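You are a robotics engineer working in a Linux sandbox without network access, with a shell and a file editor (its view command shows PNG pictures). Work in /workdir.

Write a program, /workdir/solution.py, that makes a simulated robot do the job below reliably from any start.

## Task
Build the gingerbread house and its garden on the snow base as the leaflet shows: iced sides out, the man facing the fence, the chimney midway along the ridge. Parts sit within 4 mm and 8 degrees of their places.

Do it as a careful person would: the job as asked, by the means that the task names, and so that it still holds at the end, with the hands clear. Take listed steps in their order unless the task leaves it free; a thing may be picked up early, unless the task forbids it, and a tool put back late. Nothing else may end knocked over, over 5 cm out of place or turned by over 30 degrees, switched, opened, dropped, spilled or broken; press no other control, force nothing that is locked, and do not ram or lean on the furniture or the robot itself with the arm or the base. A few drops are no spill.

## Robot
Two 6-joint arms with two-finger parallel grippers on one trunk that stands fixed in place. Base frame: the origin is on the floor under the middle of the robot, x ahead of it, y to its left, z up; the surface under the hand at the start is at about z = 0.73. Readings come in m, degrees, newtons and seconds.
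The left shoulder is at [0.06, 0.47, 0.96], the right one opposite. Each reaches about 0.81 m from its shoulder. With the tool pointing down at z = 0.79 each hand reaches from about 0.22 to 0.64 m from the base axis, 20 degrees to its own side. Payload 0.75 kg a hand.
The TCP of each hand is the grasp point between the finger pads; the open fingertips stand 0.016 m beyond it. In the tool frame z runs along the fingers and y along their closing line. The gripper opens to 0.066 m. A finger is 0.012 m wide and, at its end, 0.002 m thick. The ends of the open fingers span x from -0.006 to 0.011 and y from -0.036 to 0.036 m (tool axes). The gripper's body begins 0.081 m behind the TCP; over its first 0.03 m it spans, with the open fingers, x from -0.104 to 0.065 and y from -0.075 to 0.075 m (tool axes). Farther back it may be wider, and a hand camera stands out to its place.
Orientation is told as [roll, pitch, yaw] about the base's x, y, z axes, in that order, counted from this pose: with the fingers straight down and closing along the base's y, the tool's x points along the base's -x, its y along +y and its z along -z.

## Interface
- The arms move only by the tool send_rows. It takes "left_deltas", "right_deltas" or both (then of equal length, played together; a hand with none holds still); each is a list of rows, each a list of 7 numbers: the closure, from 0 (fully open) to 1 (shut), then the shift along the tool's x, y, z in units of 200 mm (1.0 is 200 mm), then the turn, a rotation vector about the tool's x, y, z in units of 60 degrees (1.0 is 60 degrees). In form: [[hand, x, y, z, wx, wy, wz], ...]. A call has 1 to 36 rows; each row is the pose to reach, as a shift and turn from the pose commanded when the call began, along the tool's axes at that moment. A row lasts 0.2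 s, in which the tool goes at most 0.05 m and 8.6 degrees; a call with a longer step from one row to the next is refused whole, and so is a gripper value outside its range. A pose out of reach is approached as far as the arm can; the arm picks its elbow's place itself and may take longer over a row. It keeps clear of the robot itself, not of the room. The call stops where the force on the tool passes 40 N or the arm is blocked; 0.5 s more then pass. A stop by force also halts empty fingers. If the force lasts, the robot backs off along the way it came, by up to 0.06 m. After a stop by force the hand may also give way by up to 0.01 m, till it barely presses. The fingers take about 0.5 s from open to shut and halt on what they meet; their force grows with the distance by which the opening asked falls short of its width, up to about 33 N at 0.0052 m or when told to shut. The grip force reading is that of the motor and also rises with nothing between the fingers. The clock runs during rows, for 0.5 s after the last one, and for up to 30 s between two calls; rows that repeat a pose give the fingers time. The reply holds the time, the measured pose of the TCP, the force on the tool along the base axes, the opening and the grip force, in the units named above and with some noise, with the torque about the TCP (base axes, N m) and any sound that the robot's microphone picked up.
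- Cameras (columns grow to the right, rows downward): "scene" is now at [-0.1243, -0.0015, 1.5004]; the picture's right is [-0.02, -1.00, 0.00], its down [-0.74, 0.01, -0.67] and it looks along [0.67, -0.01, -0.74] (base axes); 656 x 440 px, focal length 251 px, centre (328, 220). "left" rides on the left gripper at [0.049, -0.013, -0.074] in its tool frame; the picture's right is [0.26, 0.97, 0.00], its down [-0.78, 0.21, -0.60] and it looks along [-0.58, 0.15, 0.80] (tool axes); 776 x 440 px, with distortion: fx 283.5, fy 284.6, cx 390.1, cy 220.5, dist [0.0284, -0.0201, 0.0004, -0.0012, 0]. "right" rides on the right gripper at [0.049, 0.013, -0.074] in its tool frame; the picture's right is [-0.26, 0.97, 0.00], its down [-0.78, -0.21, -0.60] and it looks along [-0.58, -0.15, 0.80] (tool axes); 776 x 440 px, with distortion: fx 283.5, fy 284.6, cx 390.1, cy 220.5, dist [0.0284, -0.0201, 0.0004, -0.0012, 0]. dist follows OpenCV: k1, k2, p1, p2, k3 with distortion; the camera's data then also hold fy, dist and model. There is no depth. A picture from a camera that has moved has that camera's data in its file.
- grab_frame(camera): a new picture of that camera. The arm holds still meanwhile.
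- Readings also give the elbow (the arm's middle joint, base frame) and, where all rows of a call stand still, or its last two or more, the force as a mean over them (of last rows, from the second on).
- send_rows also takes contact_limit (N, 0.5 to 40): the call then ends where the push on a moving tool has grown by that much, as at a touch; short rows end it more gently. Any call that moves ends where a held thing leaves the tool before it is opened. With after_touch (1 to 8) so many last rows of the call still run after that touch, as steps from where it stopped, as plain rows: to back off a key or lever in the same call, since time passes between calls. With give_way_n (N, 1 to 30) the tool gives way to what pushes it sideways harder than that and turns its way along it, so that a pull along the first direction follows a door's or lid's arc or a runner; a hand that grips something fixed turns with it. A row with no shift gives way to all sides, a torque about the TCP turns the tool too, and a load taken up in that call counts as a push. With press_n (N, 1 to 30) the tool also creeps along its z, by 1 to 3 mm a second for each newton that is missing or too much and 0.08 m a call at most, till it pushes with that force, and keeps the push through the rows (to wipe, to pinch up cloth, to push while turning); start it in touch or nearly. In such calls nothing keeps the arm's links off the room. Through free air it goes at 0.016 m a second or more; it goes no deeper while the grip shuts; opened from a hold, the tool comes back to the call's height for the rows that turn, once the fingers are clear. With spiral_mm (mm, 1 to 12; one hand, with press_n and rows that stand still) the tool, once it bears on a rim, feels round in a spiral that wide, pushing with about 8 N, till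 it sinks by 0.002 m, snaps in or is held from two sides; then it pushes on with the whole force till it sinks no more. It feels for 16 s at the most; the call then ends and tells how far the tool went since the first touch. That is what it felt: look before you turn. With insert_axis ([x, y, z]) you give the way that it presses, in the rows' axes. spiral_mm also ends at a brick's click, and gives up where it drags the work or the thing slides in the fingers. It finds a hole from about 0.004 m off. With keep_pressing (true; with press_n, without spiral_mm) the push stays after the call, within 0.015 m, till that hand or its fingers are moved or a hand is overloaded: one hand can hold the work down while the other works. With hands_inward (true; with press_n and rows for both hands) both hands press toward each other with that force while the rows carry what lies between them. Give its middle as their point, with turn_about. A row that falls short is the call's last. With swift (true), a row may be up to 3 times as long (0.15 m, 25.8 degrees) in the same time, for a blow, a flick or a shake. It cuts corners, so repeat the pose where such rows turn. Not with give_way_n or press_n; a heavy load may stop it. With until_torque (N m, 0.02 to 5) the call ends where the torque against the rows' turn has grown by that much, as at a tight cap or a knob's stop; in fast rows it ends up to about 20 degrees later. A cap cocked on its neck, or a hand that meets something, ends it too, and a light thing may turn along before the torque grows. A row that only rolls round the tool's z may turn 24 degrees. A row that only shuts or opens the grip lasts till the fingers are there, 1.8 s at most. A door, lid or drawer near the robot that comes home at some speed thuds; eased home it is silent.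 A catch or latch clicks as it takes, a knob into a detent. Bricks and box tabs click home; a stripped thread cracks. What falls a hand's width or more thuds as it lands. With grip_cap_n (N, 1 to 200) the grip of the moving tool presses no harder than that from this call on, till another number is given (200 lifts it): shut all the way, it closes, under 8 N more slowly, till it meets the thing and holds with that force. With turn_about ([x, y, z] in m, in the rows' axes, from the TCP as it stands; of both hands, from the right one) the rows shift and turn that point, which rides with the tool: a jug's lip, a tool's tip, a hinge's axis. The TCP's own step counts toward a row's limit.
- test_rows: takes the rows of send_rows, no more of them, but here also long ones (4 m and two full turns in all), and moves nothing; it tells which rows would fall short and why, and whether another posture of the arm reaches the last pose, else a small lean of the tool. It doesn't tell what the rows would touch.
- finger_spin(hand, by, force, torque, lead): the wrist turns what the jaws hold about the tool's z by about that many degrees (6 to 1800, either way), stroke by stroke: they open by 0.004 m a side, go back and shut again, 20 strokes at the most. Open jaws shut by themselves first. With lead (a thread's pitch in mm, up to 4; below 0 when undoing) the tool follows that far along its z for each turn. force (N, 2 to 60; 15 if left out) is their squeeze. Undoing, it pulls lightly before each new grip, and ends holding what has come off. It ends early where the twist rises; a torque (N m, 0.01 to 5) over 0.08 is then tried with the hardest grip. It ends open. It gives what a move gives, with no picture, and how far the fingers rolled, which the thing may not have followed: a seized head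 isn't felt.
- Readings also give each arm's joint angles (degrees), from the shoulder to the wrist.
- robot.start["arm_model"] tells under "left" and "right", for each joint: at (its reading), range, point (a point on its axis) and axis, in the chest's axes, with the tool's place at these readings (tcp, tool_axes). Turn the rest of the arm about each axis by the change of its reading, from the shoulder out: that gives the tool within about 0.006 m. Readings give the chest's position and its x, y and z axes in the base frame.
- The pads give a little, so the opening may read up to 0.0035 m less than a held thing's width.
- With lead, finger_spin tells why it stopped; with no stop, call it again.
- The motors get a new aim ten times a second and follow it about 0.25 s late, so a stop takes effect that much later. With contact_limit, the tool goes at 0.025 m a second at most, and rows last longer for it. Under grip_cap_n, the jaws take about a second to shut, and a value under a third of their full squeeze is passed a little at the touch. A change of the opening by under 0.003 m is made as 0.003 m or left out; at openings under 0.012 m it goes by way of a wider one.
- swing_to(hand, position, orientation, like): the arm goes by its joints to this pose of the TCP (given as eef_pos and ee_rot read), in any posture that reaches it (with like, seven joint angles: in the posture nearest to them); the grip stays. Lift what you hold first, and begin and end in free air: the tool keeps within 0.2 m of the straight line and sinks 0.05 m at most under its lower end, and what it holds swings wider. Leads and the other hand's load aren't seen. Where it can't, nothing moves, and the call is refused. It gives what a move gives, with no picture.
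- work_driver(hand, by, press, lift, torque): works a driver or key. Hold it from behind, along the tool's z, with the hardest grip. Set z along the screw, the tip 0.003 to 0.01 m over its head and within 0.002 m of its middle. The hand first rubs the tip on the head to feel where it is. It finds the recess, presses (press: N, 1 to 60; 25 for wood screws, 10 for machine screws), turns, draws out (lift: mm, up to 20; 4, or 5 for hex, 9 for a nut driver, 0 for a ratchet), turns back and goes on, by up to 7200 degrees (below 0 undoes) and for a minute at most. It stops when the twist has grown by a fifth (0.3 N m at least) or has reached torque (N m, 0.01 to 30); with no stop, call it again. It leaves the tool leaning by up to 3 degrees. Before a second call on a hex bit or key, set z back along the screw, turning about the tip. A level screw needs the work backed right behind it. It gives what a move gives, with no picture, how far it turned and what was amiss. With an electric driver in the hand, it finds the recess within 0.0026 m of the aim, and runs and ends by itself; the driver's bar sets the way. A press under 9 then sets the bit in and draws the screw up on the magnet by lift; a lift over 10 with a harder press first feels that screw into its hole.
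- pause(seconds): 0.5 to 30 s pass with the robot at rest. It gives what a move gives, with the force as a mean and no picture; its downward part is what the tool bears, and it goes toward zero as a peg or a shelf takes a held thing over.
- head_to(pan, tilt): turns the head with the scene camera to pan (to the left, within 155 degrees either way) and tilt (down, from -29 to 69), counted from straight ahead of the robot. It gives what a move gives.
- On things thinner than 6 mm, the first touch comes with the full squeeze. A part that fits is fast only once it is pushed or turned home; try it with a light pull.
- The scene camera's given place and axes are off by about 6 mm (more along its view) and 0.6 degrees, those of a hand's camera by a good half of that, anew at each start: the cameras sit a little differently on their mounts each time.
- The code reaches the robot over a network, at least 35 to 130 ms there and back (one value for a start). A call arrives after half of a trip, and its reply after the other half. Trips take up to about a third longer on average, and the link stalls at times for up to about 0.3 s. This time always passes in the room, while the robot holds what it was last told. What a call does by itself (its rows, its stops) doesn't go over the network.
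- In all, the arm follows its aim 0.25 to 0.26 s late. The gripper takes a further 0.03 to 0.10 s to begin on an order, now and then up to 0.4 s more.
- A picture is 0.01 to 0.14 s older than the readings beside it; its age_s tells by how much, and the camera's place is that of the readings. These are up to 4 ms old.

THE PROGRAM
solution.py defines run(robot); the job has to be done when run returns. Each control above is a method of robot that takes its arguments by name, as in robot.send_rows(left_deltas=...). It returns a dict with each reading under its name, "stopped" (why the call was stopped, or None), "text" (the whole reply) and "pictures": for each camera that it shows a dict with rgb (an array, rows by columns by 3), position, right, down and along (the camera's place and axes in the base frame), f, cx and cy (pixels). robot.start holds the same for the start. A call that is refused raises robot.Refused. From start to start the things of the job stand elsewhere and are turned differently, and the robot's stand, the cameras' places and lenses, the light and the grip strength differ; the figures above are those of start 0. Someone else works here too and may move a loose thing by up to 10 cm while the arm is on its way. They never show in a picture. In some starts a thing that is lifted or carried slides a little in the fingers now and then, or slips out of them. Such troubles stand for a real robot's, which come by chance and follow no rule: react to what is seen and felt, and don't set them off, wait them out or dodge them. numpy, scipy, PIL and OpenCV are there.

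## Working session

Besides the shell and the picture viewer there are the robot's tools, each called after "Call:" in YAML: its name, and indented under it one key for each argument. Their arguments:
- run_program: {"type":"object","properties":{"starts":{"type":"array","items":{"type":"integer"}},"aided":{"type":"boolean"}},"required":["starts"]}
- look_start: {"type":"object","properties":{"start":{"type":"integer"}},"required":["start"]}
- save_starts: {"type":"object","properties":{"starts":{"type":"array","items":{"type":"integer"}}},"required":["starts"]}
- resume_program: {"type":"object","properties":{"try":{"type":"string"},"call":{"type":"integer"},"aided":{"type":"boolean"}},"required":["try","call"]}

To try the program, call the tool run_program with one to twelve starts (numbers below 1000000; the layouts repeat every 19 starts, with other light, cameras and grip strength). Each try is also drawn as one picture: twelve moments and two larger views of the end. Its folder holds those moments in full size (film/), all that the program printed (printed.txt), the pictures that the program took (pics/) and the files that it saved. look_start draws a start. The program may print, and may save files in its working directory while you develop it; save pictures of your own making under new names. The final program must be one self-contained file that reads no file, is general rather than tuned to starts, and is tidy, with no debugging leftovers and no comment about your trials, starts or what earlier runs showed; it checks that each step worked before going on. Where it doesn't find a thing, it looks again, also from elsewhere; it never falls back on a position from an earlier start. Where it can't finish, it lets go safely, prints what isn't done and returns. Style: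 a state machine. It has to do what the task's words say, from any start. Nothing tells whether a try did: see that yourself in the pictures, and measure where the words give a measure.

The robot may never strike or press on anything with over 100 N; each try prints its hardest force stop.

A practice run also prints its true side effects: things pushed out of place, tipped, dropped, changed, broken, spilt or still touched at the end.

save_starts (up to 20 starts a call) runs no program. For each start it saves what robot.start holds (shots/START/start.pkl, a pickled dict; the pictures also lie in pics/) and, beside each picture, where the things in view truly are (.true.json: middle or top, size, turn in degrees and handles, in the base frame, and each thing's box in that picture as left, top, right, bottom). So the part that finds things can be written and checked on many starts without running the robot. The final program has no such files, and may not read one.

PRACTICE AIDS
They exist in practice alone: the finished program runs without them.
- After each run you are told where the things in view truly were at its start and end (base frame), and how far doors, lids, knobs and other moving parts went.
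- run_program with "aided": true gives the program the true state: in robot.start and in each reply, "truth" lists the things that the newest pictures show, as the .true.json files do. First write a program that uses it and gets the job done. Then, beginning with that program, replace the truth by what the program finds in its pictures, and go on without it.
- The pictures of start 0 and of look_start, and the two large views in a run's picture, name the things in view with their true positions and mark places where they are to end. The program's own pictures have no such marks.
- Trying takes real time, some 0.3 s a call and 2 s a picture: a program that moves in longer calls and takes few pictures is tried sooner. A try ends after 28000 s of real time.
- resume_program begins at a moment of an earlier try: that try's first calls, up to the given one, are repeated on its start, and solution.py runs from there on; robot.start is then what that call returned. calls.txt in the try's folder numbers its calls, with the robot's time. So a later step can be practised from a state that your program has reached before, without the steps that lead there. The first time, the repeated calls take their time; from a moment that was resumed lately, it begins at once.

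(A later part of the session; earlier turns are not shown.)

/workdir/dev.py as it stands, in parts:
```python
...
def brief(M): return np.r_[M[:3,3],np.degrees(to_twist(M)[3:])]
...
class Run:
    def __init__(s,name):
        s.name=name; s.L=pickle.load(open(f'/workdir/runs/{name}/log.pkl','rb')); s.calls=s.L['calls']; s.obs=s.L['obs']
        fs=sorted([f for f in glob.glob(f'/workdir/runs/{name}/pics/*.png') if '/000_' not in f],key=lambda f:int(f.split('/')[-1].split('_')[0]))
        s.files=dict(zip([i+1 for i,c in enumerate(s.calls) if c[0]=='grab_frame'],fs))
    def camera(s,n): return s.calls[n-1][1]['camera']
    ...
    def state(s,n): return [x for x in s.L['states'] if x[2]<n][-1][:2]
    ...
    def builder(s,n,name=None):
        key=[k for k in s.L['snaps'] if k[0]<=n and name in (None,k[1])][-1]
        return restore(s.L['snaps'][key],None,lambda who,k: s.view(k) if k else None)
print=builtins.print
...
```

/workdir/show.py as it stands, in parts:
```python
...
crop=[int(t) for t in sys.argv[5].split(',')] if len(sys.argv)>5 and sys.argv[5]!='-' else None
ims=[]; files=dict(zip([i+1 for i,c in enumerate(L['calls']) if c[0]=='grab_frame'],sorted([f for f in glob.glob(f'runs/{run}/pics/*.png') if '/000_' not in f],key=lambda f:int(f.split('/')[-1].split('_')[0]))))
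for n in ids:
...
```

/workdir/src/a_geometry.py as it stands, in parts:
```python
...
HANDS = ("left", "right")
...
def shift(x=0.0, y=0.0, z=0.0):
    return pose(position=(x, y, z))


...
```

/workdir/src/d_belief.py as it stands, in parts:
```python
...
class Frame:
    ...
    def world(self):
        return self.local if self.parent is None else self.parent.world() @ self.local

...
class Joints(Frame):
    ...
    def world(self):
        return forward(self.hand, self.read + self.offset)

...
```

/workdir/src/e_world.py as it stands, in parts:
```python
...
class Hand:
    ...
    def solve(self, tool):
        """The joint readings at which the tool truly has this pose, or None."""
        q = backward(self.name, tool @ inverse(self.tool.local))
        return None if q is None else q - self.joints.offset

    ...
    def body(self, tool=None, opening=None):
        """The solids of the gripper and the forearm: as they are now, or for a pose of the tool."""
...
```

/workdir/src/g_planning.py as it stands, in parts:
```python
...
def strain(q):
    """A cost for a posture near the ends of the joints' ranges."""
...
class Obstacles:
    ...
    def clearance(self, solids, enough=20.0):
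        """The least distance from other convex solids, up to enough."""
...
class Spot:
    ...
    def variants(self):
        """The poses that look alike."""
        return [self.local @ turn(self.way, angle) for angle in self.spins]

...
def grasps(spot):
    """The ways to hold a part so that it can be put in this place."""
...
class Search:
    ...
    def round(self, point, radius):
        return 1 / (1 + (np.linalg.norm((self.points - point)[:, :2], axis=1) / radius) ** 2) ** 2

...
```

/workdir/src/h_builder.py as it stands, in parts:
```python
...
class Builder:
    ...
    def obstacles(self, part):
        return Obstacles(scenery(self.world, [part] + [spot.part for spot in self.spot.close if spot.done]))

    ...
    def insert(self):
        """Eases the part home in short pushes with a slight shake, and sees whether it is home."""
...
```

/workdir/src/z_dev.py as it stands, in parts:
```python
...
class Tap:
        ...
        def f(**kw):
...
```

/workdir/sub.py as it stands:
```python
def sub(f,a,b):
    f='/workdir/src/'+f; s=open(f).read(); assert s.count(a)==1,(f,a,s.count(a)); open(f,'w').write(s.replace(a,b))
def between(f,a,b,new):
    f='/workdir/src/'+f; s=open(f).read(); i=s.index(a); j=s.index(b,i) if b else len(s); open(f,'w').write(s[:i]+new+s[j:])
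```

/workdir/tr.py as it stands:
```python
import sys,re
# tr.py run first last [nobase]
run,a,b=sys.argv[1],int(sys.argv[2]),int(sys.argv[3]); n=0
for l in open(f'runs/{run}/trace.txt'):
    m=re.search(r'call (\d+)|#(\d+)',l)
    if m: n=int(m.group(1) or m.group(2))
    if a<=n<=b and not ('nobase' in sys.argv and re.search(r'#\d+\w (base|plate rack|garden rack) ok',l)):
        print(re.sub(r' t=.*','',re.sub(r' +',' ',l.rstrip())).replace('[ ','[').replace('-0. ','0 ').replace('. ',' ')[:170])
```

```bash
cd /workdir && ls runs/019_start2 runs/019_start2/pics | head -40; ls runs/019_start2/pics | tail -4; python3 -c "
from dev import *
r=Run('019_start2'); print([(i+1,c[1]['camera'][0]) for i,c in enumerate(r.calls) if c[0]=='grab_frame'])"
```

```text
runs/019_start2:
calls.txt
film
film.png
log.pkl
pics
printed.txt
solution.py
trace.txt

runs/019_start2/pics:
469_right.json
469_right.png
470_left.json
470_left.png
471_right.json
471_right.png
475_scene.json
475_scene.png
478_right.json
478_right.png
480_right.json
480_right.png
482_right.json
482_right.png
484_scene.json
484_scene.png
486_right.json
486_right.png
488_right.json
488_right.png
490_right.json
490_right.png
492_right.json
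492_right.png
494_right.json
494_right.png
499_right.json
499_right.png
500_scene.json
537_right.json
537_right.png
538_scene.json
538_scene.png
[(1, 'l'), (2, 'r'), (5, 's'), (8, 'r'), (10, 'r'), (12, 'r'), (14, 's'), (16, 'r'), (18, 'r'), (20, 'r'), (22, 'r'), (24, 'r'), (29, 'r'), (30, 's'), (34, 'l'), (35, 'r'), (37, 'l'), (38, 'r'), (45, 'l'), (46, 'r'), (48, 'l'), (49, 'r'), (56, 'l'), (57, 'r'), (59, 'l'), (60, 'r'), (62, 'l'), (63, 'r'), (65, 'l'), (66, 'r'), (67, 's')]
```

View /workdir/runs/018_start17/film.png

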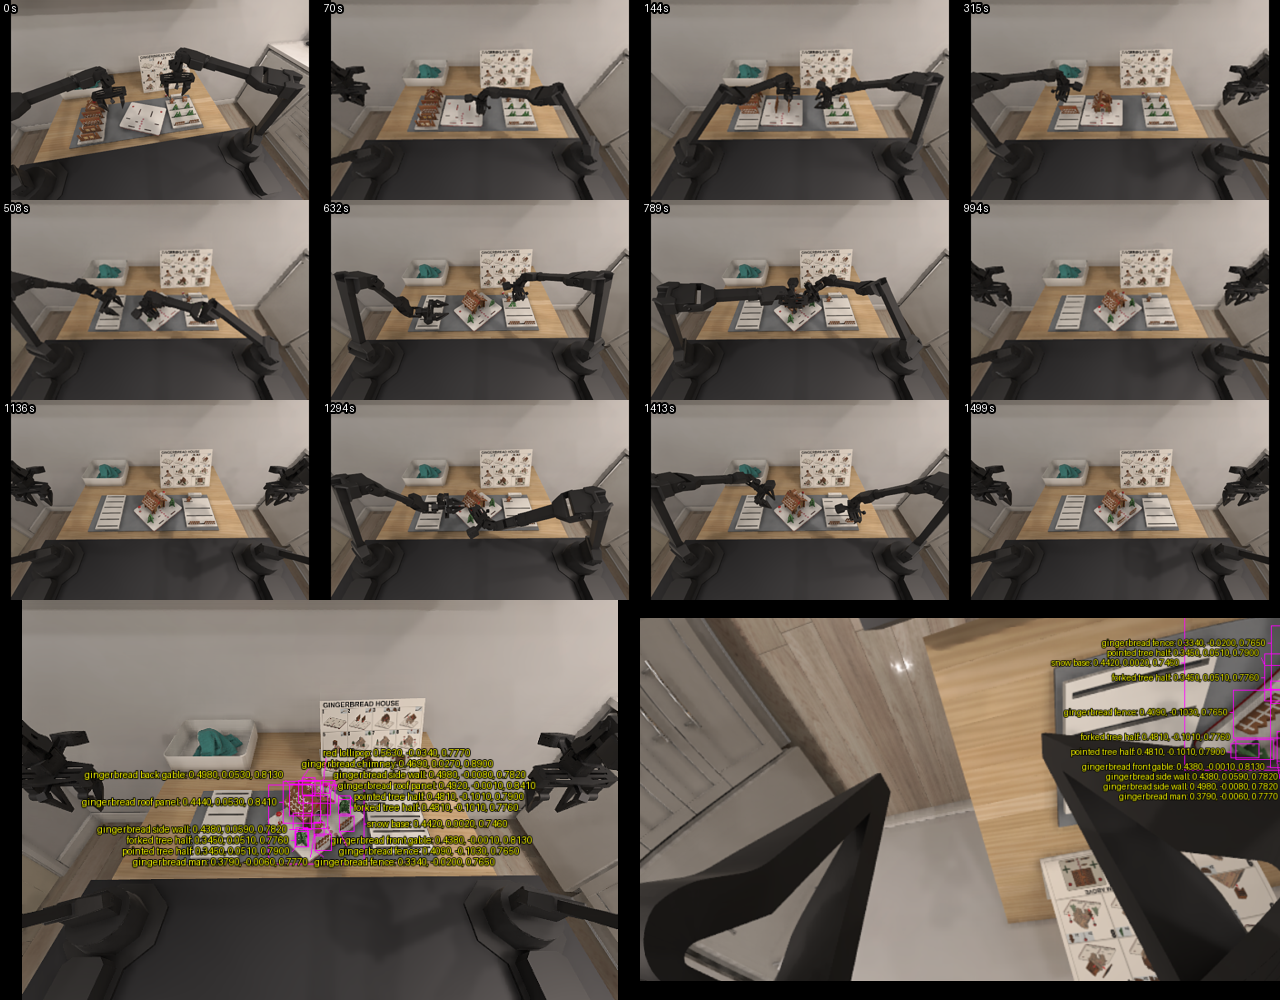

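```bash
cd /workdir && python3 - <<'E'
from sub import *
sub('dev.py',"""s.files=dict(zip([i+1 for i,c in enumerate(s.calls) if c[0]=='grab_frame'],fs))""","""s.files=dict(zip([i+1 for i,c in enumerate(s.calls) if c[0]=='grab_frame'][::-1],fs[::-1]))""")
sub('show.py',"""if c[0]=='grab_frame'],sorted([f for f in glob.glob(f'runs/{run}/pics/*.png') if '/000_' not in f],key=lambda f:int(f.split('/')[-1].split('_')[0]))))""","""if c[0]=='grab_frame'][::-1],sorted([f for f in glob.glob(f'runs/{run}/pics/*.png') if '/000_' not in f],key=lambda f:int(f.split('/')[-1].split('_')[0]))[::-1]))""")
E
python3 tr.py 019_start2 20 70; python3 crop.py 019_start2 34,35,45,46,59,60,65,66 lollipop 70 2.2 4
```

```text
 garden rack ok | #20r e26 q0.65 s127 z1.1 d1.0/0.3
 block ok | #20r e36 q0.95 s43 z1.9 d1.0/0.2
 mat ok | #20r e10 q1.00 s7 z1.0 d0.4/0.1
 identify lollipop near [630.6 -320.2 778.8] e22 [630.8 -316.1 772 ] [0.6 -0.1 10 ] true [629 -316 772.] -90.0 0
CHOOSE [left lollipop] call 20
 grasp right [0 3.6 10 104.1 104.1 -37.9] 1.3 final [630.8 -316.1 772 ]
APPROACH [left lollipop] call 20
 mat ok | #22r e13 q1.00 s10 z0.8 d0.7/0.2
 lollipop ok | #22r e11 q0.77 s16 z0.6 d1.4/1.0
 mat ok | #24r e13 q1.00 s9 z0.4 d0.6/0.1
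 lollipop ok | #24r e16 q0.74 s24 z1.2 d0.7/1.3
GRIP [left lollipop] call 24
 lollipop ok | #29r e26 q0.85 s39 z2.2 d2.7/1.9
 held [-0.6 0.3 -0.9 0.8 1.5 0.2] 19.8
STEER [left lollipop] call 29
BRING [left lollipop] call 29
POST [left lollipop] call 32
 base ok | #34l e46 q0.91 s111 z1.6 d2.1/0.2 | #35r e24 q0.89 s30 z1.7 d2.2/0.2
 lollipop ok | #34l e2 q0.66 s12 z3.2 d2.1/0.5 | #35r e29 q0.93 s31 z1.3 d0.7/0.8
 lollipop ok | #34l e6 q0.71 s12 z2.1 d1.8/1.4 | #35r e25 q0.92 s31 z0.2 d0.1/1.4
 held [-0.7 0.4 0.1 -1.1 2.5 -2.4] 19.8
ALIGN [left lollipop] call 35
 base ok | #37l e48 q0.85 s111 z1.2 d0.6/0.1 | #38r e40 q0.94 s48 z1.4 d0.2/0.2
 lollipop ok | #37l e4 q0.61 s9 z1.3 d0.5/0.9 | #38r e21 q0.77 s29 z0.5 d0.1/0.9
 seat #39 [0.2 -1.1 14.5 0 -0.1 -0.1] [0.5, 2.1, 0.4]
 seat #40 [-0.7 0.5 13.1 0.1 -0.1 -0.1] [4.9, 9.3, -2.6]
 seat #41 [-2 0 16 0.2 0.1 0 ] [-0.2, -0.2, -2.0]
 held [-0.9 0.4 0.6 -1.7 2.5 -2.9] 19.8
INSERT [left lollipop] call 41
 seat #41 [-2 0 16 0.2 0.1 0 ] [-0.2, -0.2, -2.0]
 seat #42 [-1.9 -3.9 12.3 -1 -0.2 -0.1] [-1.1, -3.7, 5.1]
 seat #43 [-1 -4.7 12.3 -1 0 -0.3] [-3.5, -6.1, 6.1]
 seat #44 [0.3 -4.6 11.9 -1 -0.3 0.1] [-1.8, -1.8, 6.0]
 base ok | #45l e46 q0.84 s108 z1.1 d0.5/0.1 | #46r e41 q0.95 s47 z0.4 d0.2/0.1
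 lollipop ok | #45l e8 q0.81 s8 z1.2 d0.6/0.8 | #46r e20 q0.74 s29 z0.9 d0.2/0.5
 seat #46 [0.2 -4.6 12.5 -1.2 -0.3 -0.6]
 held [-0.7 0.5 1 -2.3 2.6 -3.5] 19.8
ALIGN [left lollipop] call 46
 base ok | #48l e51 q0.88 s111 z0.8 d0.4/0.1 | #49r e39 q0.94 s45 z0.8 d0.3/0.0
 lollipop ok | #48l e10 q0.87 s9 z1.3 d0.3/0.8 | #49r e21 q0.76 s29 z0.5 d0.2/0.4
 seat #50 [-1.3 1.1 14.7 0.2 0.2 -0.2] [-2.9, -7.0, 1.3]
 seat #51 [0.3 -1.1 14.6 -0.1 -0.2 0.3] [-2.8, -6.5, 1.2]
 seat #52 [-0.3 -1 13.3 -0.1 -0.3 -0.2] [1.2, 2.3, 1.8]
 held [-0.8 0.6 1.2 -2.8 2.8 -4 ] 19.8
INSERT [left lollipop] call 52
 seat #52 [-0.3 -1 13.3 -0.1 -0.3 -0.2] [1.2, 2.3, 1.8]
 seat #53 [0.7 0.8 2.9 0.1 0.2 0 ] [1.0, 1.0, 0.1]
 seat #54 [0.9 -0.7 0.8 -0.3 0 0.1] [-2.5, -3.0, 4.5]
 seat #55 [0.3 -1.5 0.9 -0.2 0.2 0.1] [-0.4, -0.8, 3.0]
 base ok | #56l e47 q0.85 s109 z0.6 d0.3/0.0 | #57r e42 q0.96 s52 z0.7 d0.1/0.1
 lollipop ok | #56l e3 q0.59 s6 z0.3 d0.2/0.5 | #57r e19 q0.77 s23 z1.2 d0.2/0.5
 seat #57 [0.4 -1.4 1 0.1 0.1 -0.2]
 held [-0.6 0.7 1.3 -2.9 2.5 -4.2] 19.8
TRUE_UP [left lollipop] call 57
 base ok | #59l e49 q0.85 s110 z0.3 d0.1/0.0 | #60r e42 q0.95 s51 z0.6 d0.2/0.0
 lollipop ok | #59l e3 q0.61 s6 z0.6 d0.1/0.2 | #60r e21 q0.80 s24 z0.6 d0.2/0.2
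 base ok | #62l e48 q0.85 s110 z0.9 d0.3/0.0 | #63r e43 q0.96 s51 z1.2 d0.2/0.0
 lollipop ok | #62l e2 q0.54 s6 z0.4 d0.1/0.2 | #63r e22 q0.82 s24 z0.6 d0.2/0.2
 base ok | #65l e48 q0.84 s110 z0.6 d0.2/0.1 | #66r e42 q0.95 s51 z0.5 d0.1/0.0
 lollipop ok | #65l e3 q0.60 s6 z0.8 d0.2/0.2 | #66r e20 q0.79 s25 z0.5 d0.2/0.1
not done: left lollipop
not done: right lollipop
not done: man
not done: left fence
not done: right fence
FINAL left wall [-0.5 0.5 0.5 -1 0 ]
FINAL right wall [-0.6 -0.5 0.5 -1 0 ]
FINAL back gable [-0.2 0 0 -1 0 ]
FINAL front gable [-1.6 0.8 0 -1 0 ]
FINAL left roof panel [-2.3 1.7 -0.6 -1 45 ]
FINAL right roof panel [0.6 0.6 -0.6 -1 45 ]
FINAL chimney [-0.9 1.1 1.5 -1 0 ]
FINAL left forked tree half [0.2 1.1 0 0 0 ]
FINAL right forked tree half [-203.8 1.1 0 0 0 ]
FINAL left pointed tree half [-0.6 0.4 0 0 0 ]
FINAL right pointed tree half [-204.6 0.4 0 0 0 ]
FINAL left lollipop [0.1 1.7 1.5 0 1 ]
FINAL right lollipop None
FINAL man [283.6 -28.8 -5.5 -47 0 ]
FINAL left fence [166.5 -124.7 -5 -47 0 ]
FINAL right fence [54.5 -124.7 -5 -47 0 ]Traceback (most recent call last):
  File "<stdin>", line 2, in <module>
  File "/workdir/sub.py", line 2, in sub
    f='/workdir/src/'+f; s=open(f).read(); assert s.count(a)==1,(f,a,s.count(a)); open(f,'w').write(s.replace(a,b))
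                           ~~~~^^^
FileNotFoundError: [Errno 2] No such file or directory: '/workdir/src/dev.py'
```

View /workdir/tmp/m.png

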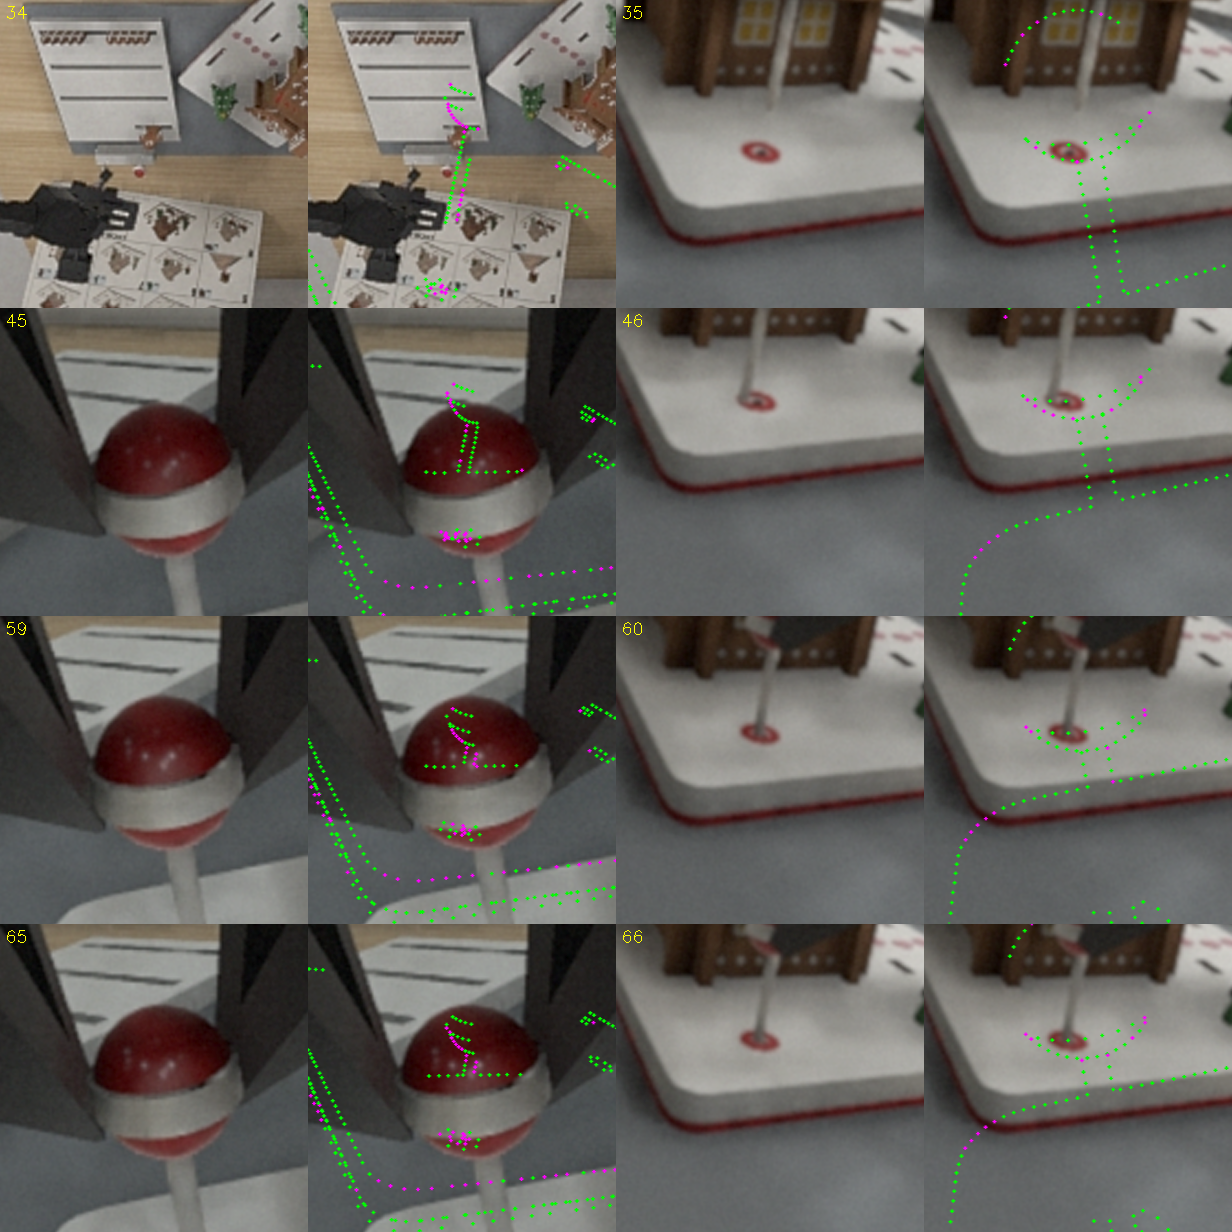

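```bash
cd /workdir && python3 - <<'E'
from sub import *
sub('../dev.py',"""s.files=dict(zip([i+1 for i,c in enumerate(s.calls) if c[0]=='grab_frame'],fs))""","""s.files=dict(zip([i+1 for i,c in enumerate(s.calls) if c[0]=='grab_frame'][::-1],fs[::-1]))""")
sub('../show.py',"""if c[0]=='grab_frame'],sorted([f for f in glob.glob(f'runs/{run}/pics/*.png') if '/000_' not in f],key=lambda f:int(f.split('/')[-1].split('_')[0]))))""","""if c[0]=='grab_frame'][::-1],sorted([f for f in glob.glob(f'runs/{run}/pics/*.png') if '/000_' not in f],key=lambda f:int(f.split('/')[-1].split('_')[0]))[::-1]))""")
E
python3 crop.py 019_start2 34,35,45,46,65,66 lollipop 70 2.2 4
```

```text
(no output)
```

View /workdir/tmp/m.png

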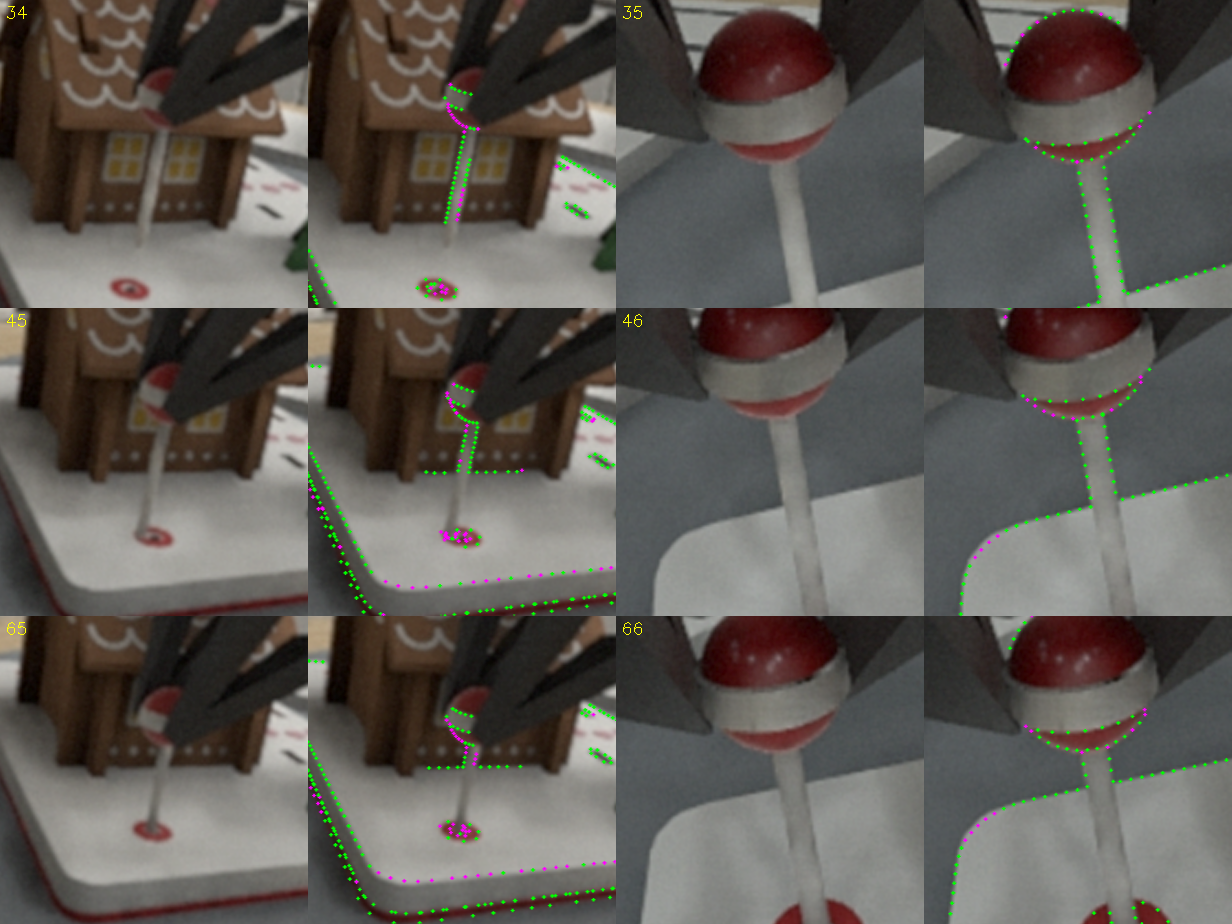

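```bash
cd /workdir && grep -n "^[A-Z]" runs/018_start4/trace.txt | sed 's/ t=.*//' | awk '/left forked/' | head -14; cat > tmp/q.py <<'E'
import sys; sys.path.insert(0,'/workdir')
from dev import *
r=Run('018_start4')
n=[s[2] for s in r.L['states'] if s[0]=='approach' and s[1]=='left forked tree half'][0]
b=r.builder(n,'choose'); w=b.world; spot=[s for s in b.spots if s.name=='left forked tree half'][0]
print(brief(w.base.world()), brief(w.mat.world()))
part=[p for p in w.parts if p.name=='forked tree'][0]; b.spot=spot
ob=b.obstacles(part)
for hn in HANDS:
  hand=w.hands[hn]
  for g in grasps(spot)[::3]:
    out=[]
    for local in spot.variants():
        seat=w.base.world()@local; t=seat@shift(*-spot.way*2)@g.tool; q=hand.solve(t); q2=hand.solve(seat@shift(*-spot.way*29)@g.tool)
        out.append('%s s%.1f/%.1f c%.1f'%(None if q is None else np.degrees(q).round().astype(int),strain(q),strain(q2),ob.clearance(hand.body(t,14),20)))
    print(hn,'%.1f'%g.cost,out[0])
E
python3 tmp/q.py
```

```text
360:APPROACH [left forked tree half] call 300
365:GRIP [left forked tree half] call 304
368:STEER [left forked tree half] call 310
369:HAND_OVER [left forked tree half] call 310
371:APPROACH [left forked tree half] call 312
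374:GRIP [left forked tree half] call 318
377:STEER [left forked tree half] call 325
378:HAND_OVER [left forked tree half] call 325
380:APPROACH [left forked tree half] call 327
383:GRIP [left forked tree half] call 333
386:STEER [left forked tree half] call 341
387:HAND_OVER [left forked tree half] call 341
389:APPROACH [left forked tree half] call 343
392:GRIP [left forked tree half] call 349
[473.66  -0.4  752.62  -0.19  -0.07 -47.06] [546.2   25.1  736.49   0.03  -0.02  -1.2 ]
left 4.0 [-54  32 113 132  12  41] sinf/inf c13.0
left 1.6 [-53  33 102   7  24 167] s3.6/3.8 c14.1
left 0.2 [-52  39  86  -1  49 175] sinf/inf c16.0
left 0.0 [-51  49  66  -3  74 177] sinf/inf c-2.9
left 0.4 [-51  66  34  -5 104 177] sinf/inf c-16.9
left 1.2 None sinf/inf c-12.0
left 3.1 None sinf/inf c-14.0
left 1.0 [-50  76  14  -5 115  -3] sinf/inf c-8.5
left 0.1 [-51  51  61  -4  78  -3] s0.0/0.0 c-8.3
left 0.1 [-52  40  82  -2  52  -5] s0.0/0.0 c15.2
left 0.6 [-52  34  99   5  27 -11] s0.6/0.2 c13.3
left 1.6 [ -53   32  111  113   10 -120] sinf/inf c11.9
right 4.0 None sinf/inf c13.0
right 1.6 None sinf/inf c14.1
right 0.2 None sinf/inf c16.0
right 0.0 [ 58  71  22   5  86 -72] sinf/inf c-2.9
right 0.4 [ 53  64  37  21  76 -81] s3.0/2.4 c-16.9
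right 1.2 [ 48  64  42  37  74 -92] s2.5/1.5 c-12.0
right 3.1 [47 65 42 37 75 86] s2.8/1.6 c-14.0
right 1.0 [52 64 38 21 76 97] s2.9/2.1 c-8.5
right 0.1 [ 57  69  26   6  84 106] sinf/7.5 c-8.3
right 0.1 None sinf/inf c15.2
right 0.6 None sinf/inf c13.3
right 1.6 None sinf/inf c11.9
```

```bash
cd /workdir && for s in 0 1; do echo == $s; grep -E "^[A-Z]|identify|grasp|RESULT|held|block" runs/018_start$s/trace.txt | grep -v "block ok" | sed 's/ t=.*//; s/  */ /g' | awk '/lollipop\]/{p=1} /\[man\]/{p=0} p' | cut -c1-150 | uniq | grep -v "^STEER\|^HAND_OVER\|^SCAN" | head -48; done
```

```text
== 0
BEGIN_SEARCH [left lollipop] call 458
EXAMINE [left lollipop] call 464
 identify lollipop near [ 596.1 -283. 762. ] e55 [ 607.4 -305.1 754.3] [-4.3 8. 4.1] true [ 604. -315. 754.] -153.0 65
CHOOSE [left lollipop] call 468
BEGIN_SEARCH [left lollipop] call 468
EXAMINE [left lollipop] call 475
 identify lollipop near [623.8 -22.5 744.7] e67 [646.9 -10.3 748.1] [-7.9 -6.1 -0.5] true [ 604. -315. 754.] -153.0 65
CHOOSE [left lollipop] call 479
 grasp right [ -2.5 2.5 10. 54.3 131. -19.7] 1.3 final [ 608.6 -306. 754. ]
APPROACH [left lollipop] call 479
GRIP [left lollipop] call 484
 held [-1.3 0.1 1.5 -0.8 0.1 -0.2] 20.7
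BRING [left lollipop] call 489
POST [left lollipop] call 492
 held [-1.1 0.7 0.8 -2.2 -0.2 -2.8] 20.7
ALIGN [left lollipop] call 494
 held [-1.1 0.7 0.9 -2.5 -0.1 -3. ] 20.7
INSERT [left lollipop] call 498
 held [-1.1 0.7 0.7 -2. 0.2 -2.5] 20.7
TRUE_UP [left lollipop] call 502
RELEASE [left lollipop] call 511
INSPECT [left lollipop] call 513
 RESULT left lollipop True jams 1 [0.6 1.2] [0.1 0.6 0.2] true [-0.4 0.5 0.5 0. 1. ]
CHOOSE [left lollipop] call 515
CHOOSE [right lollipop] call 515
 grasp right [ 5.1 48.6 -0. -5.4 -124.7 124.7] 0.1 final [ 567.1 -218.7 770.5]
== 1
BEGIN_SEARCH [left lollipop] call 471
EXAMINE [left lollipop] call 480
 identify lollipop near [ 709.5 -205.5 736.7] e45 [ 689.9 -206.4 740. ] [10. 0.3 0.3] true [ 687. -341. 741.] 102.0 90
CHOOSE [left lollipop] call 485
BEGIN_SEARCH [left lollipop] call 485
EXAMINE [left lollipop] call 492
 identify lollipop near [ 705.9 -335.9 739.9] e52 [ 688.4 -337.9 740.4] [9.7 2.3 1.1] true [ 687. -341. 741.] 102.0 90
CHOOSE [left lollipop] call 496
 grasp right [ 9.7 -7.1 0.1 -81.6 62.6 132.9] 0.8 [ 688.4 -337.9 740.4]
APPROACH [left lollipop] call 496
GRIP [left lollipop] call 500
 held [ 0.2 0.2 2.7 -5.4 -8.6 -2. ] 21.3
 grasp left [ -7.5 -0. -49.6 96.7 0. 151.8] 0.4 [311.3 -79.9 918.4]
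APPROACH [left lollipop] call 508
GRIP [left lollipop] call 514
 held [ 3.7 -0.1 2.2 -0.9 -0.8 -2. ] 2.6
 grasp right [ -1.8 -3.1 10. -71.6 124. 26.1] 1.3 final [303.8 117. 890. ]
APPROACH [left lollipop] call 526
GRIP [left lollipop] call 533
 held [-1.4 0.5 0.5 -0.1 -0.5 0.2] 19.8
BRING [left lollipop] call 540
POST [left lollipop] call 543
 held [-1.4 0.2 1. 0.6 0.2 0.7] 19.8
ALIGN [left lollipop] call 547
 held [-1.5 0.2 1.2 0.6 0. 0.7] 19.8
INSERT [left lollipop] call 552
 held [-1.6 0.2 1.1 0.5 0.1 0.6] 19.8
TRUE_UP [left lollipop] call 557
RELEASE [left lollipop] call 560
INSPECT [left lollipop] call 562
 RESULT left lollipop False jams 1 [5.3 7.5] [-1.3 5.1 -0.4] true [-1. 4. 0.5 0. 7. ]
CHOOSE [left lollipop] call 564
 grasp left [-11.8 0. 2.5 155.9 0. 90. ] 0.3 [435.8 131.5 776.4]
APPROACH [left lollipop] call 564
GRIP [left lollipop] call 570
 held [ 1.7 0. 1.1 -0. -0.2 -2.9] 19.8
 grasp right [ -0. -10. -38.3 -69.3 69.3 69.3] 0.0 [353.5 -94.1 900.4]
APPROACH [left lollipop] call 576
GRIP [left lollipop] call 582
 held [-1.4 0. -1.2 -0. 1.8 -2.8] 2.9
SET_DOWN [left lollipop] call 589
CHOOSE [left lollipop] call 593
BEGIN_SEARCH [left lollipop] call 593
EXAMINE [left lollipop] call 599
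 identify lollipop near [ 573.4 -317.4 761.1] e31 [ 601.9 -312.8 759.8] [-9.8 -2.1 0.2] true [ 553. -323. 762.] 108.0 90
CHOOSE [left lollipop] call 603
 grasp right [ -1. -11.5 -3.6 -75.7 -58.1 -58.1] 0.2 [ 601.9 -312.8 759.8]
APPROACH [left lollipop] call 603
```

```bash
cd /workdir && cat runs/018_start17/printed.txt | head -20; grep -E "^[A-Z]|identify|grasp|RESULT|held|block" runs/018_start17/trace.txt | grep -v "block ok" | sed 's/ t=.*//; s/  */ /g; s/\[[a-z]* lollipop\] call//' | awk '/SEARCH/{p=1} /\[man\]/{p=0} p' | cut -c1-100 | uniq | grep -v "^STEER\|^HAND_OVER\|^SCAN\|^APPR\|^BRING\|^POST\|^ALIGN\|^CHOO\|^INSP\|^BEGIN" | tr '\n' '|' | cut -c1-4500; echo; python3 - <<'E'
from dev import *
r=Run('018_start17')
for i,c in enumerate(r.calls):
    if 440<i<790 and c[0]=='send_rows':
        f=[np.linalg.norm(c[2][h+'_contact_force']) for h in HANDS]; g=[c[2][h+'_gripper_force'] for h in HANDS]
        if max(f)>13 or 'grip_cap_n' in c[1]: print(i+1,r.state(i+1)[0],np.round(f),g,[round(c[2][h+'_opening']*1000,1) for h in HANDS],end=' | ')
E
```

```text
NOTES 455 hand lolli; 472 hand lolli; 527 hand lolli; 542 hand lolli; 585 right loll j1 BAD; 666 right loll j1 BAD; 702 right loll j1 BAD; 716 hand lolli; 729 hand lolli; 782 right loll j3 BAD; 887 not done: right lollipop
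OFF ['right loll'] calls 888 t 1499.3 real 2334 cpu 221
EXAMINE  433| identify lollipop near [ 614.6 -332.5 741.6] e43 [ 597.3 -340.9 743.4] [ 8.6 5.1 -0.6] true [ 594. |EXAMINE  441| identify lollipop near [ 615.7 -200.9 741.3] e60 [ 598.4 -207.6 741.9] [ 9.3 3.7 -0.2] true [ 594. | grasp right [ 9.6 3.6 -6.4 19.4 -72.4 -0. ] 0.3 [ 598.4 -207.6 741.9]|GRIP  449| held [ 1.9 0.1 0.7 2.8 -1.8 0.7] 21.7| grasp left [ -5.3 9.2 -42.9 33.9 58.7 -53.2] 0.4 [296.4 -57.4 923.7]|GRIP  463| held [ 1.3 0.1 1.8 1.9 -0.9 -2.1] 3.0| grasp right [ -3.5 -0.9 10. -18.3 139. 6.7] 1.3 final [350. -21.7 898.2]|GRIP  481| held [-1.4 0.2 0.9 1.1 1.1 -0.6] 20.5| held [-1.4 0.2 1.2 2.3 1.1 0. ] 20.3| held [-1.6 0.3 1.4 1.3 1. -1.2] 20.3|INSERT  501| held [-1.6 0.2 1.4 1.6 0.7 -1.1] 20.2|TRUE_UP  505|RELEASE  514| RESULT left lollipop True jams 1 [0.9 0.3] [ 0.4 -0.5 0.7] true [ 1. -0.6 0.5 -0. 0. ]| grasp right [-11.9 -1.9 0.1 19.6 73.2 25.6] 0.8 [ 601.7 -340.3 743.8]|GRIP  522| held [-2. 0.3 -0.5 2.9 1.1 2.4] 21.1| grasp left [ 10. -0. -38.3 -127.3 0. 127.3] 0.0 [330.7 59.2 949. ]|GRIP  535| held [-1.9 -0. -0.5 -1. 0.4 -0.1] 2.5| grasp right [ -0.5 1.7 10.5 93.9 122.4 -25.2] 0.7 final [297.8 -38.4 915.4]|GRIP  551| held [ 0.4 0.5 -6.9 -0.4 -2.9 0.9] 20.2| held [ 1. 0.8 -7.8 0. -0.6 2.6] 20.2| held [ 0.9 0.7 -7.7 0.2 -0.9 2.9] 20.2|INSERT  571| held [ 0.9 0.7 -7.6 0.2 -0.5 2.9] 20.0|TRUE_UP  575|RELEASE  581| RESULT right lollipop False jams 1 [0. 0.] [0. 0. 0.] true [ 0.5 -4.8 0.5 0. 11. ]|EXAMINE  591| identify lollipop near [554.7 -26.1 765.3] e13 [574.5 -26.5 780.8] [-4.9 -3.9 7.8] true [563. -35. | grasp right [ 1.3 1.3 10.5 151.2 62.6 -40.5] 0.7 final [574.5 -26.5 780.8]|EXAMINE  606| identify lollipop near [554.9 -26.1 765.5] e15 [572.8 -23.4 781.1] [-4.1 -5. 7.6] true [563. -35. 7| grasp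 right [ 0.9 1.6 10.5 139.3 80.4 -37.3] 0.7 final [572.8 -23.4 781.1]|EXAMINE  619| identify lollipop near [555.6 -25.9 765.7] e18 [575.1 -26.3 779.7] [-4.4 -3.8 8.1] true [563. -35. | grasp right [ -0.5 -1.7 10.5 -93.9 122.4 25.2] 0.7 final [575.1 -26.3 779.7]| grasp right [ -1.3 -1.3 10.5 -58. 140. 15.5] 0.7 final [567.2 -24.4 777.9]|GRIP  633| held [-3.7 0.4 2.1 0.8 -0.2 0.1] 18.6| held [-4.2 0.8 2.7 1.1 -1.6 -1.3] 18.6| held [-4.2 0.7 2.7 1.3 -1.5 -0.7] 18.6|INSERT  649| held [-4.3 0.7 2.8 1.3 -1.3 -0.8] 18.6|TRUE_UP  653|RELEASE  662| RESULT right lollipop False jams 1 [0. 0.] [0. 0. 0.] true [ 4. -3.9 0.5 0. 11. ]|EXAMINE  672| identify lollipop near [561.7 -29.9 764.9] e10 [580.1 -29.8 782.1] [-3.2 -4. 8.6] true [566. -37. 7| grasp right [ -3.5 0.9 10. 18.3 139. -6.7] 1.3 final [580.1 -29.8 782.1]|EXAMINE  684| identify lollipop near [561.6 -32.7 765.2] e6 [570. -34.6 776.4] [ 0.5 -2.3 9.7] true [566. -37. 77|EXAMINE  690| identify lollipop near [580.1 55.1 745.8] e-16 [570.8 9.4 768.6] [ 2.8 9.2 -2.8] true [566. -37. 77|EXAMINE  696| identify lollipop near [589.2 -65.7 751.2] e8 [571.6 -35.6 776.2] [-0.6 -1.5 9.9] true [566. -37. 7| RESULT right lollipop False jams 1 [6. 8.8] [ 5.1 -2.5 -2. ] true [ 4. -3.9 0.5 0. 11. ]| grasp right [ 1.6 0.9 10.5 161.1 43.2 -43.2] 0.7 final [571.7 -35.2 775.6]|GRIP  706| held [ 0.1 0.2 1.5 -0.3 1.2 0.1] 17.4| held [ 4.2 2. -5. -2.3 17.2 0.8] 17.4| grasp left [ -0. -10. -45.7 -69.3 -69.3 -69.3] 0.0 [301.8 112. 896.8]|GRIP  724| grasp left [-10. -0. -45.7 127.3 0. 127.3] 0.0 [330.1 65.8 917. ]| held [ 3.1 1.8 -6.1 0.9 1.7 1.1] 17.3| held [ 3.1 1.9 -6.1 1.2 1.7 1.5] 17.3|INSERT  749| held [ 3.1 1.9 -6.1 1.2 1.7 1.5] 17.4|INSERT  754| held [ 3.1 1.9 -6.1 1.2 1.7 1.5] 17.4| held [ 3.7 1.7 -4.5 3.8 0.7 1.3] 17.4|INSERT  764| held [ 3.7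 1.7 -4.5 3.9 0.7 1.3] 17.4|TRUE_UP  769|RELEASE  778| RESULT right lollipop False jams 3 [0. 0.] [0. 0. 0.] true [-1. -3.5 0.5 0. 8. ]| grasp right [-5.1 48.6 -0. 89.9 3.9 3.9] 0.1 final [ 519.2 -226.3 773.8]|

453 grip [1. 6.] [0.0, 9.4] [66.0, 21.8] | 468 grip [4. 5.] [32.5, 10.9] [2.9, 22.0] | 485 grip [2. 4.] [14.0, 9.1] [3.0, 21.3] | 525 grip [1. 1.] [0.1, 9.4] [66.0, 21.1] | 538 grip [2. 4.] [14.4, 9.7] [2.3, 18.5] | 554 grip [2. 3.] [14.5, 9.4] [2.3, 20.9] | 636 grip [1. 6.] [0.1, 9.5] [66.0, 18.6] | 710 grip [1. 4.] [0.2, 9.8] [66.0, 17.8] | 727 grip [0. 1.] [0.2, 9.7] [0.0, 17.4] | 789 grip [1. 3.] [0.0, 27.2] [66.0, 6.2] | 
```

```bash
cd /workdir && for s in 0 1 2 4 8 17; do grep -A12 "^SLIDE" runs/018_start$s/trace.txt | grep "    base \[" | sed 's/  */ /g' | cut -c1-120; echo; done
```

```text
 base [429.9 114.1 753.9 0.1 0.2 10.3] [([0.43, 0.109, 0.746], 10.0)]
 base [429.3 106.4 754.4 0.1 0.2 -15.8] [([0.429, 0.101, 0.746], -16.0)]
 base [437.4 109.2 753.2 0.4 -0.1 -77.6] [([0.438, 0.103, 0.746], -78.0)]
 base [431.2 110.4 753.5 0.3 -0.1 -84.1] [([0.432, 0.104, 0.746], -85.0)]
 base [435.1 4. 754. 0.1 -0. -43. ] [([0.434, -0.002, 0.746], -44.0)]

 base [456.3 107.4 752.6 -0.1 0. -84.7] [([0.458, 0.107, 0.746], -85.0)]
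 base [463.3 0.6 753.6 0. -0. -43.9] [([0.464, -0.001, 0.746], -44.0)]

 base [427.3 104.3 753.2 0.1 0.1 -91.6] [([0.425, 0.108, 0.746], -92.0)]
 base [437.8 0.5 753.1 -0. -0.1 -43.2] [([0.436, 0.004, 0.746], -43.0)]

 base [456.7 96.5 752.2 -0.1 0. -97.3] [([0.446, 0.104, 0.746], -96.0)]
 base [473.6 -1.5 752.8 0.1 -0. -47.1] [([0.464, 0.008, 0.746], -46.0)]
 base [471.6 -3.9 752.9 0.2 0. -43. ] [([0.463, 0.004, 0.746], -42.0)]

 base [439.5 101.1 754. 0.2 -0.1 -81.8] [([0.44, 0.104, 0.746], -81.0)]
 base [438.7 1.9 755.8 0.1 -0.5 -43.3] [([0.441, 0.005, 0.746], -43.0)]

 base [425.3 108.2 754.7 0.1 0.1 -91.6] [([0.423, 0.109, 0.746], -92.0)]
 base [445.1 1.7 754.9 0.2 -0.1 -47.7] [([0.442, 0.002, 0.746], -48.0)]
```

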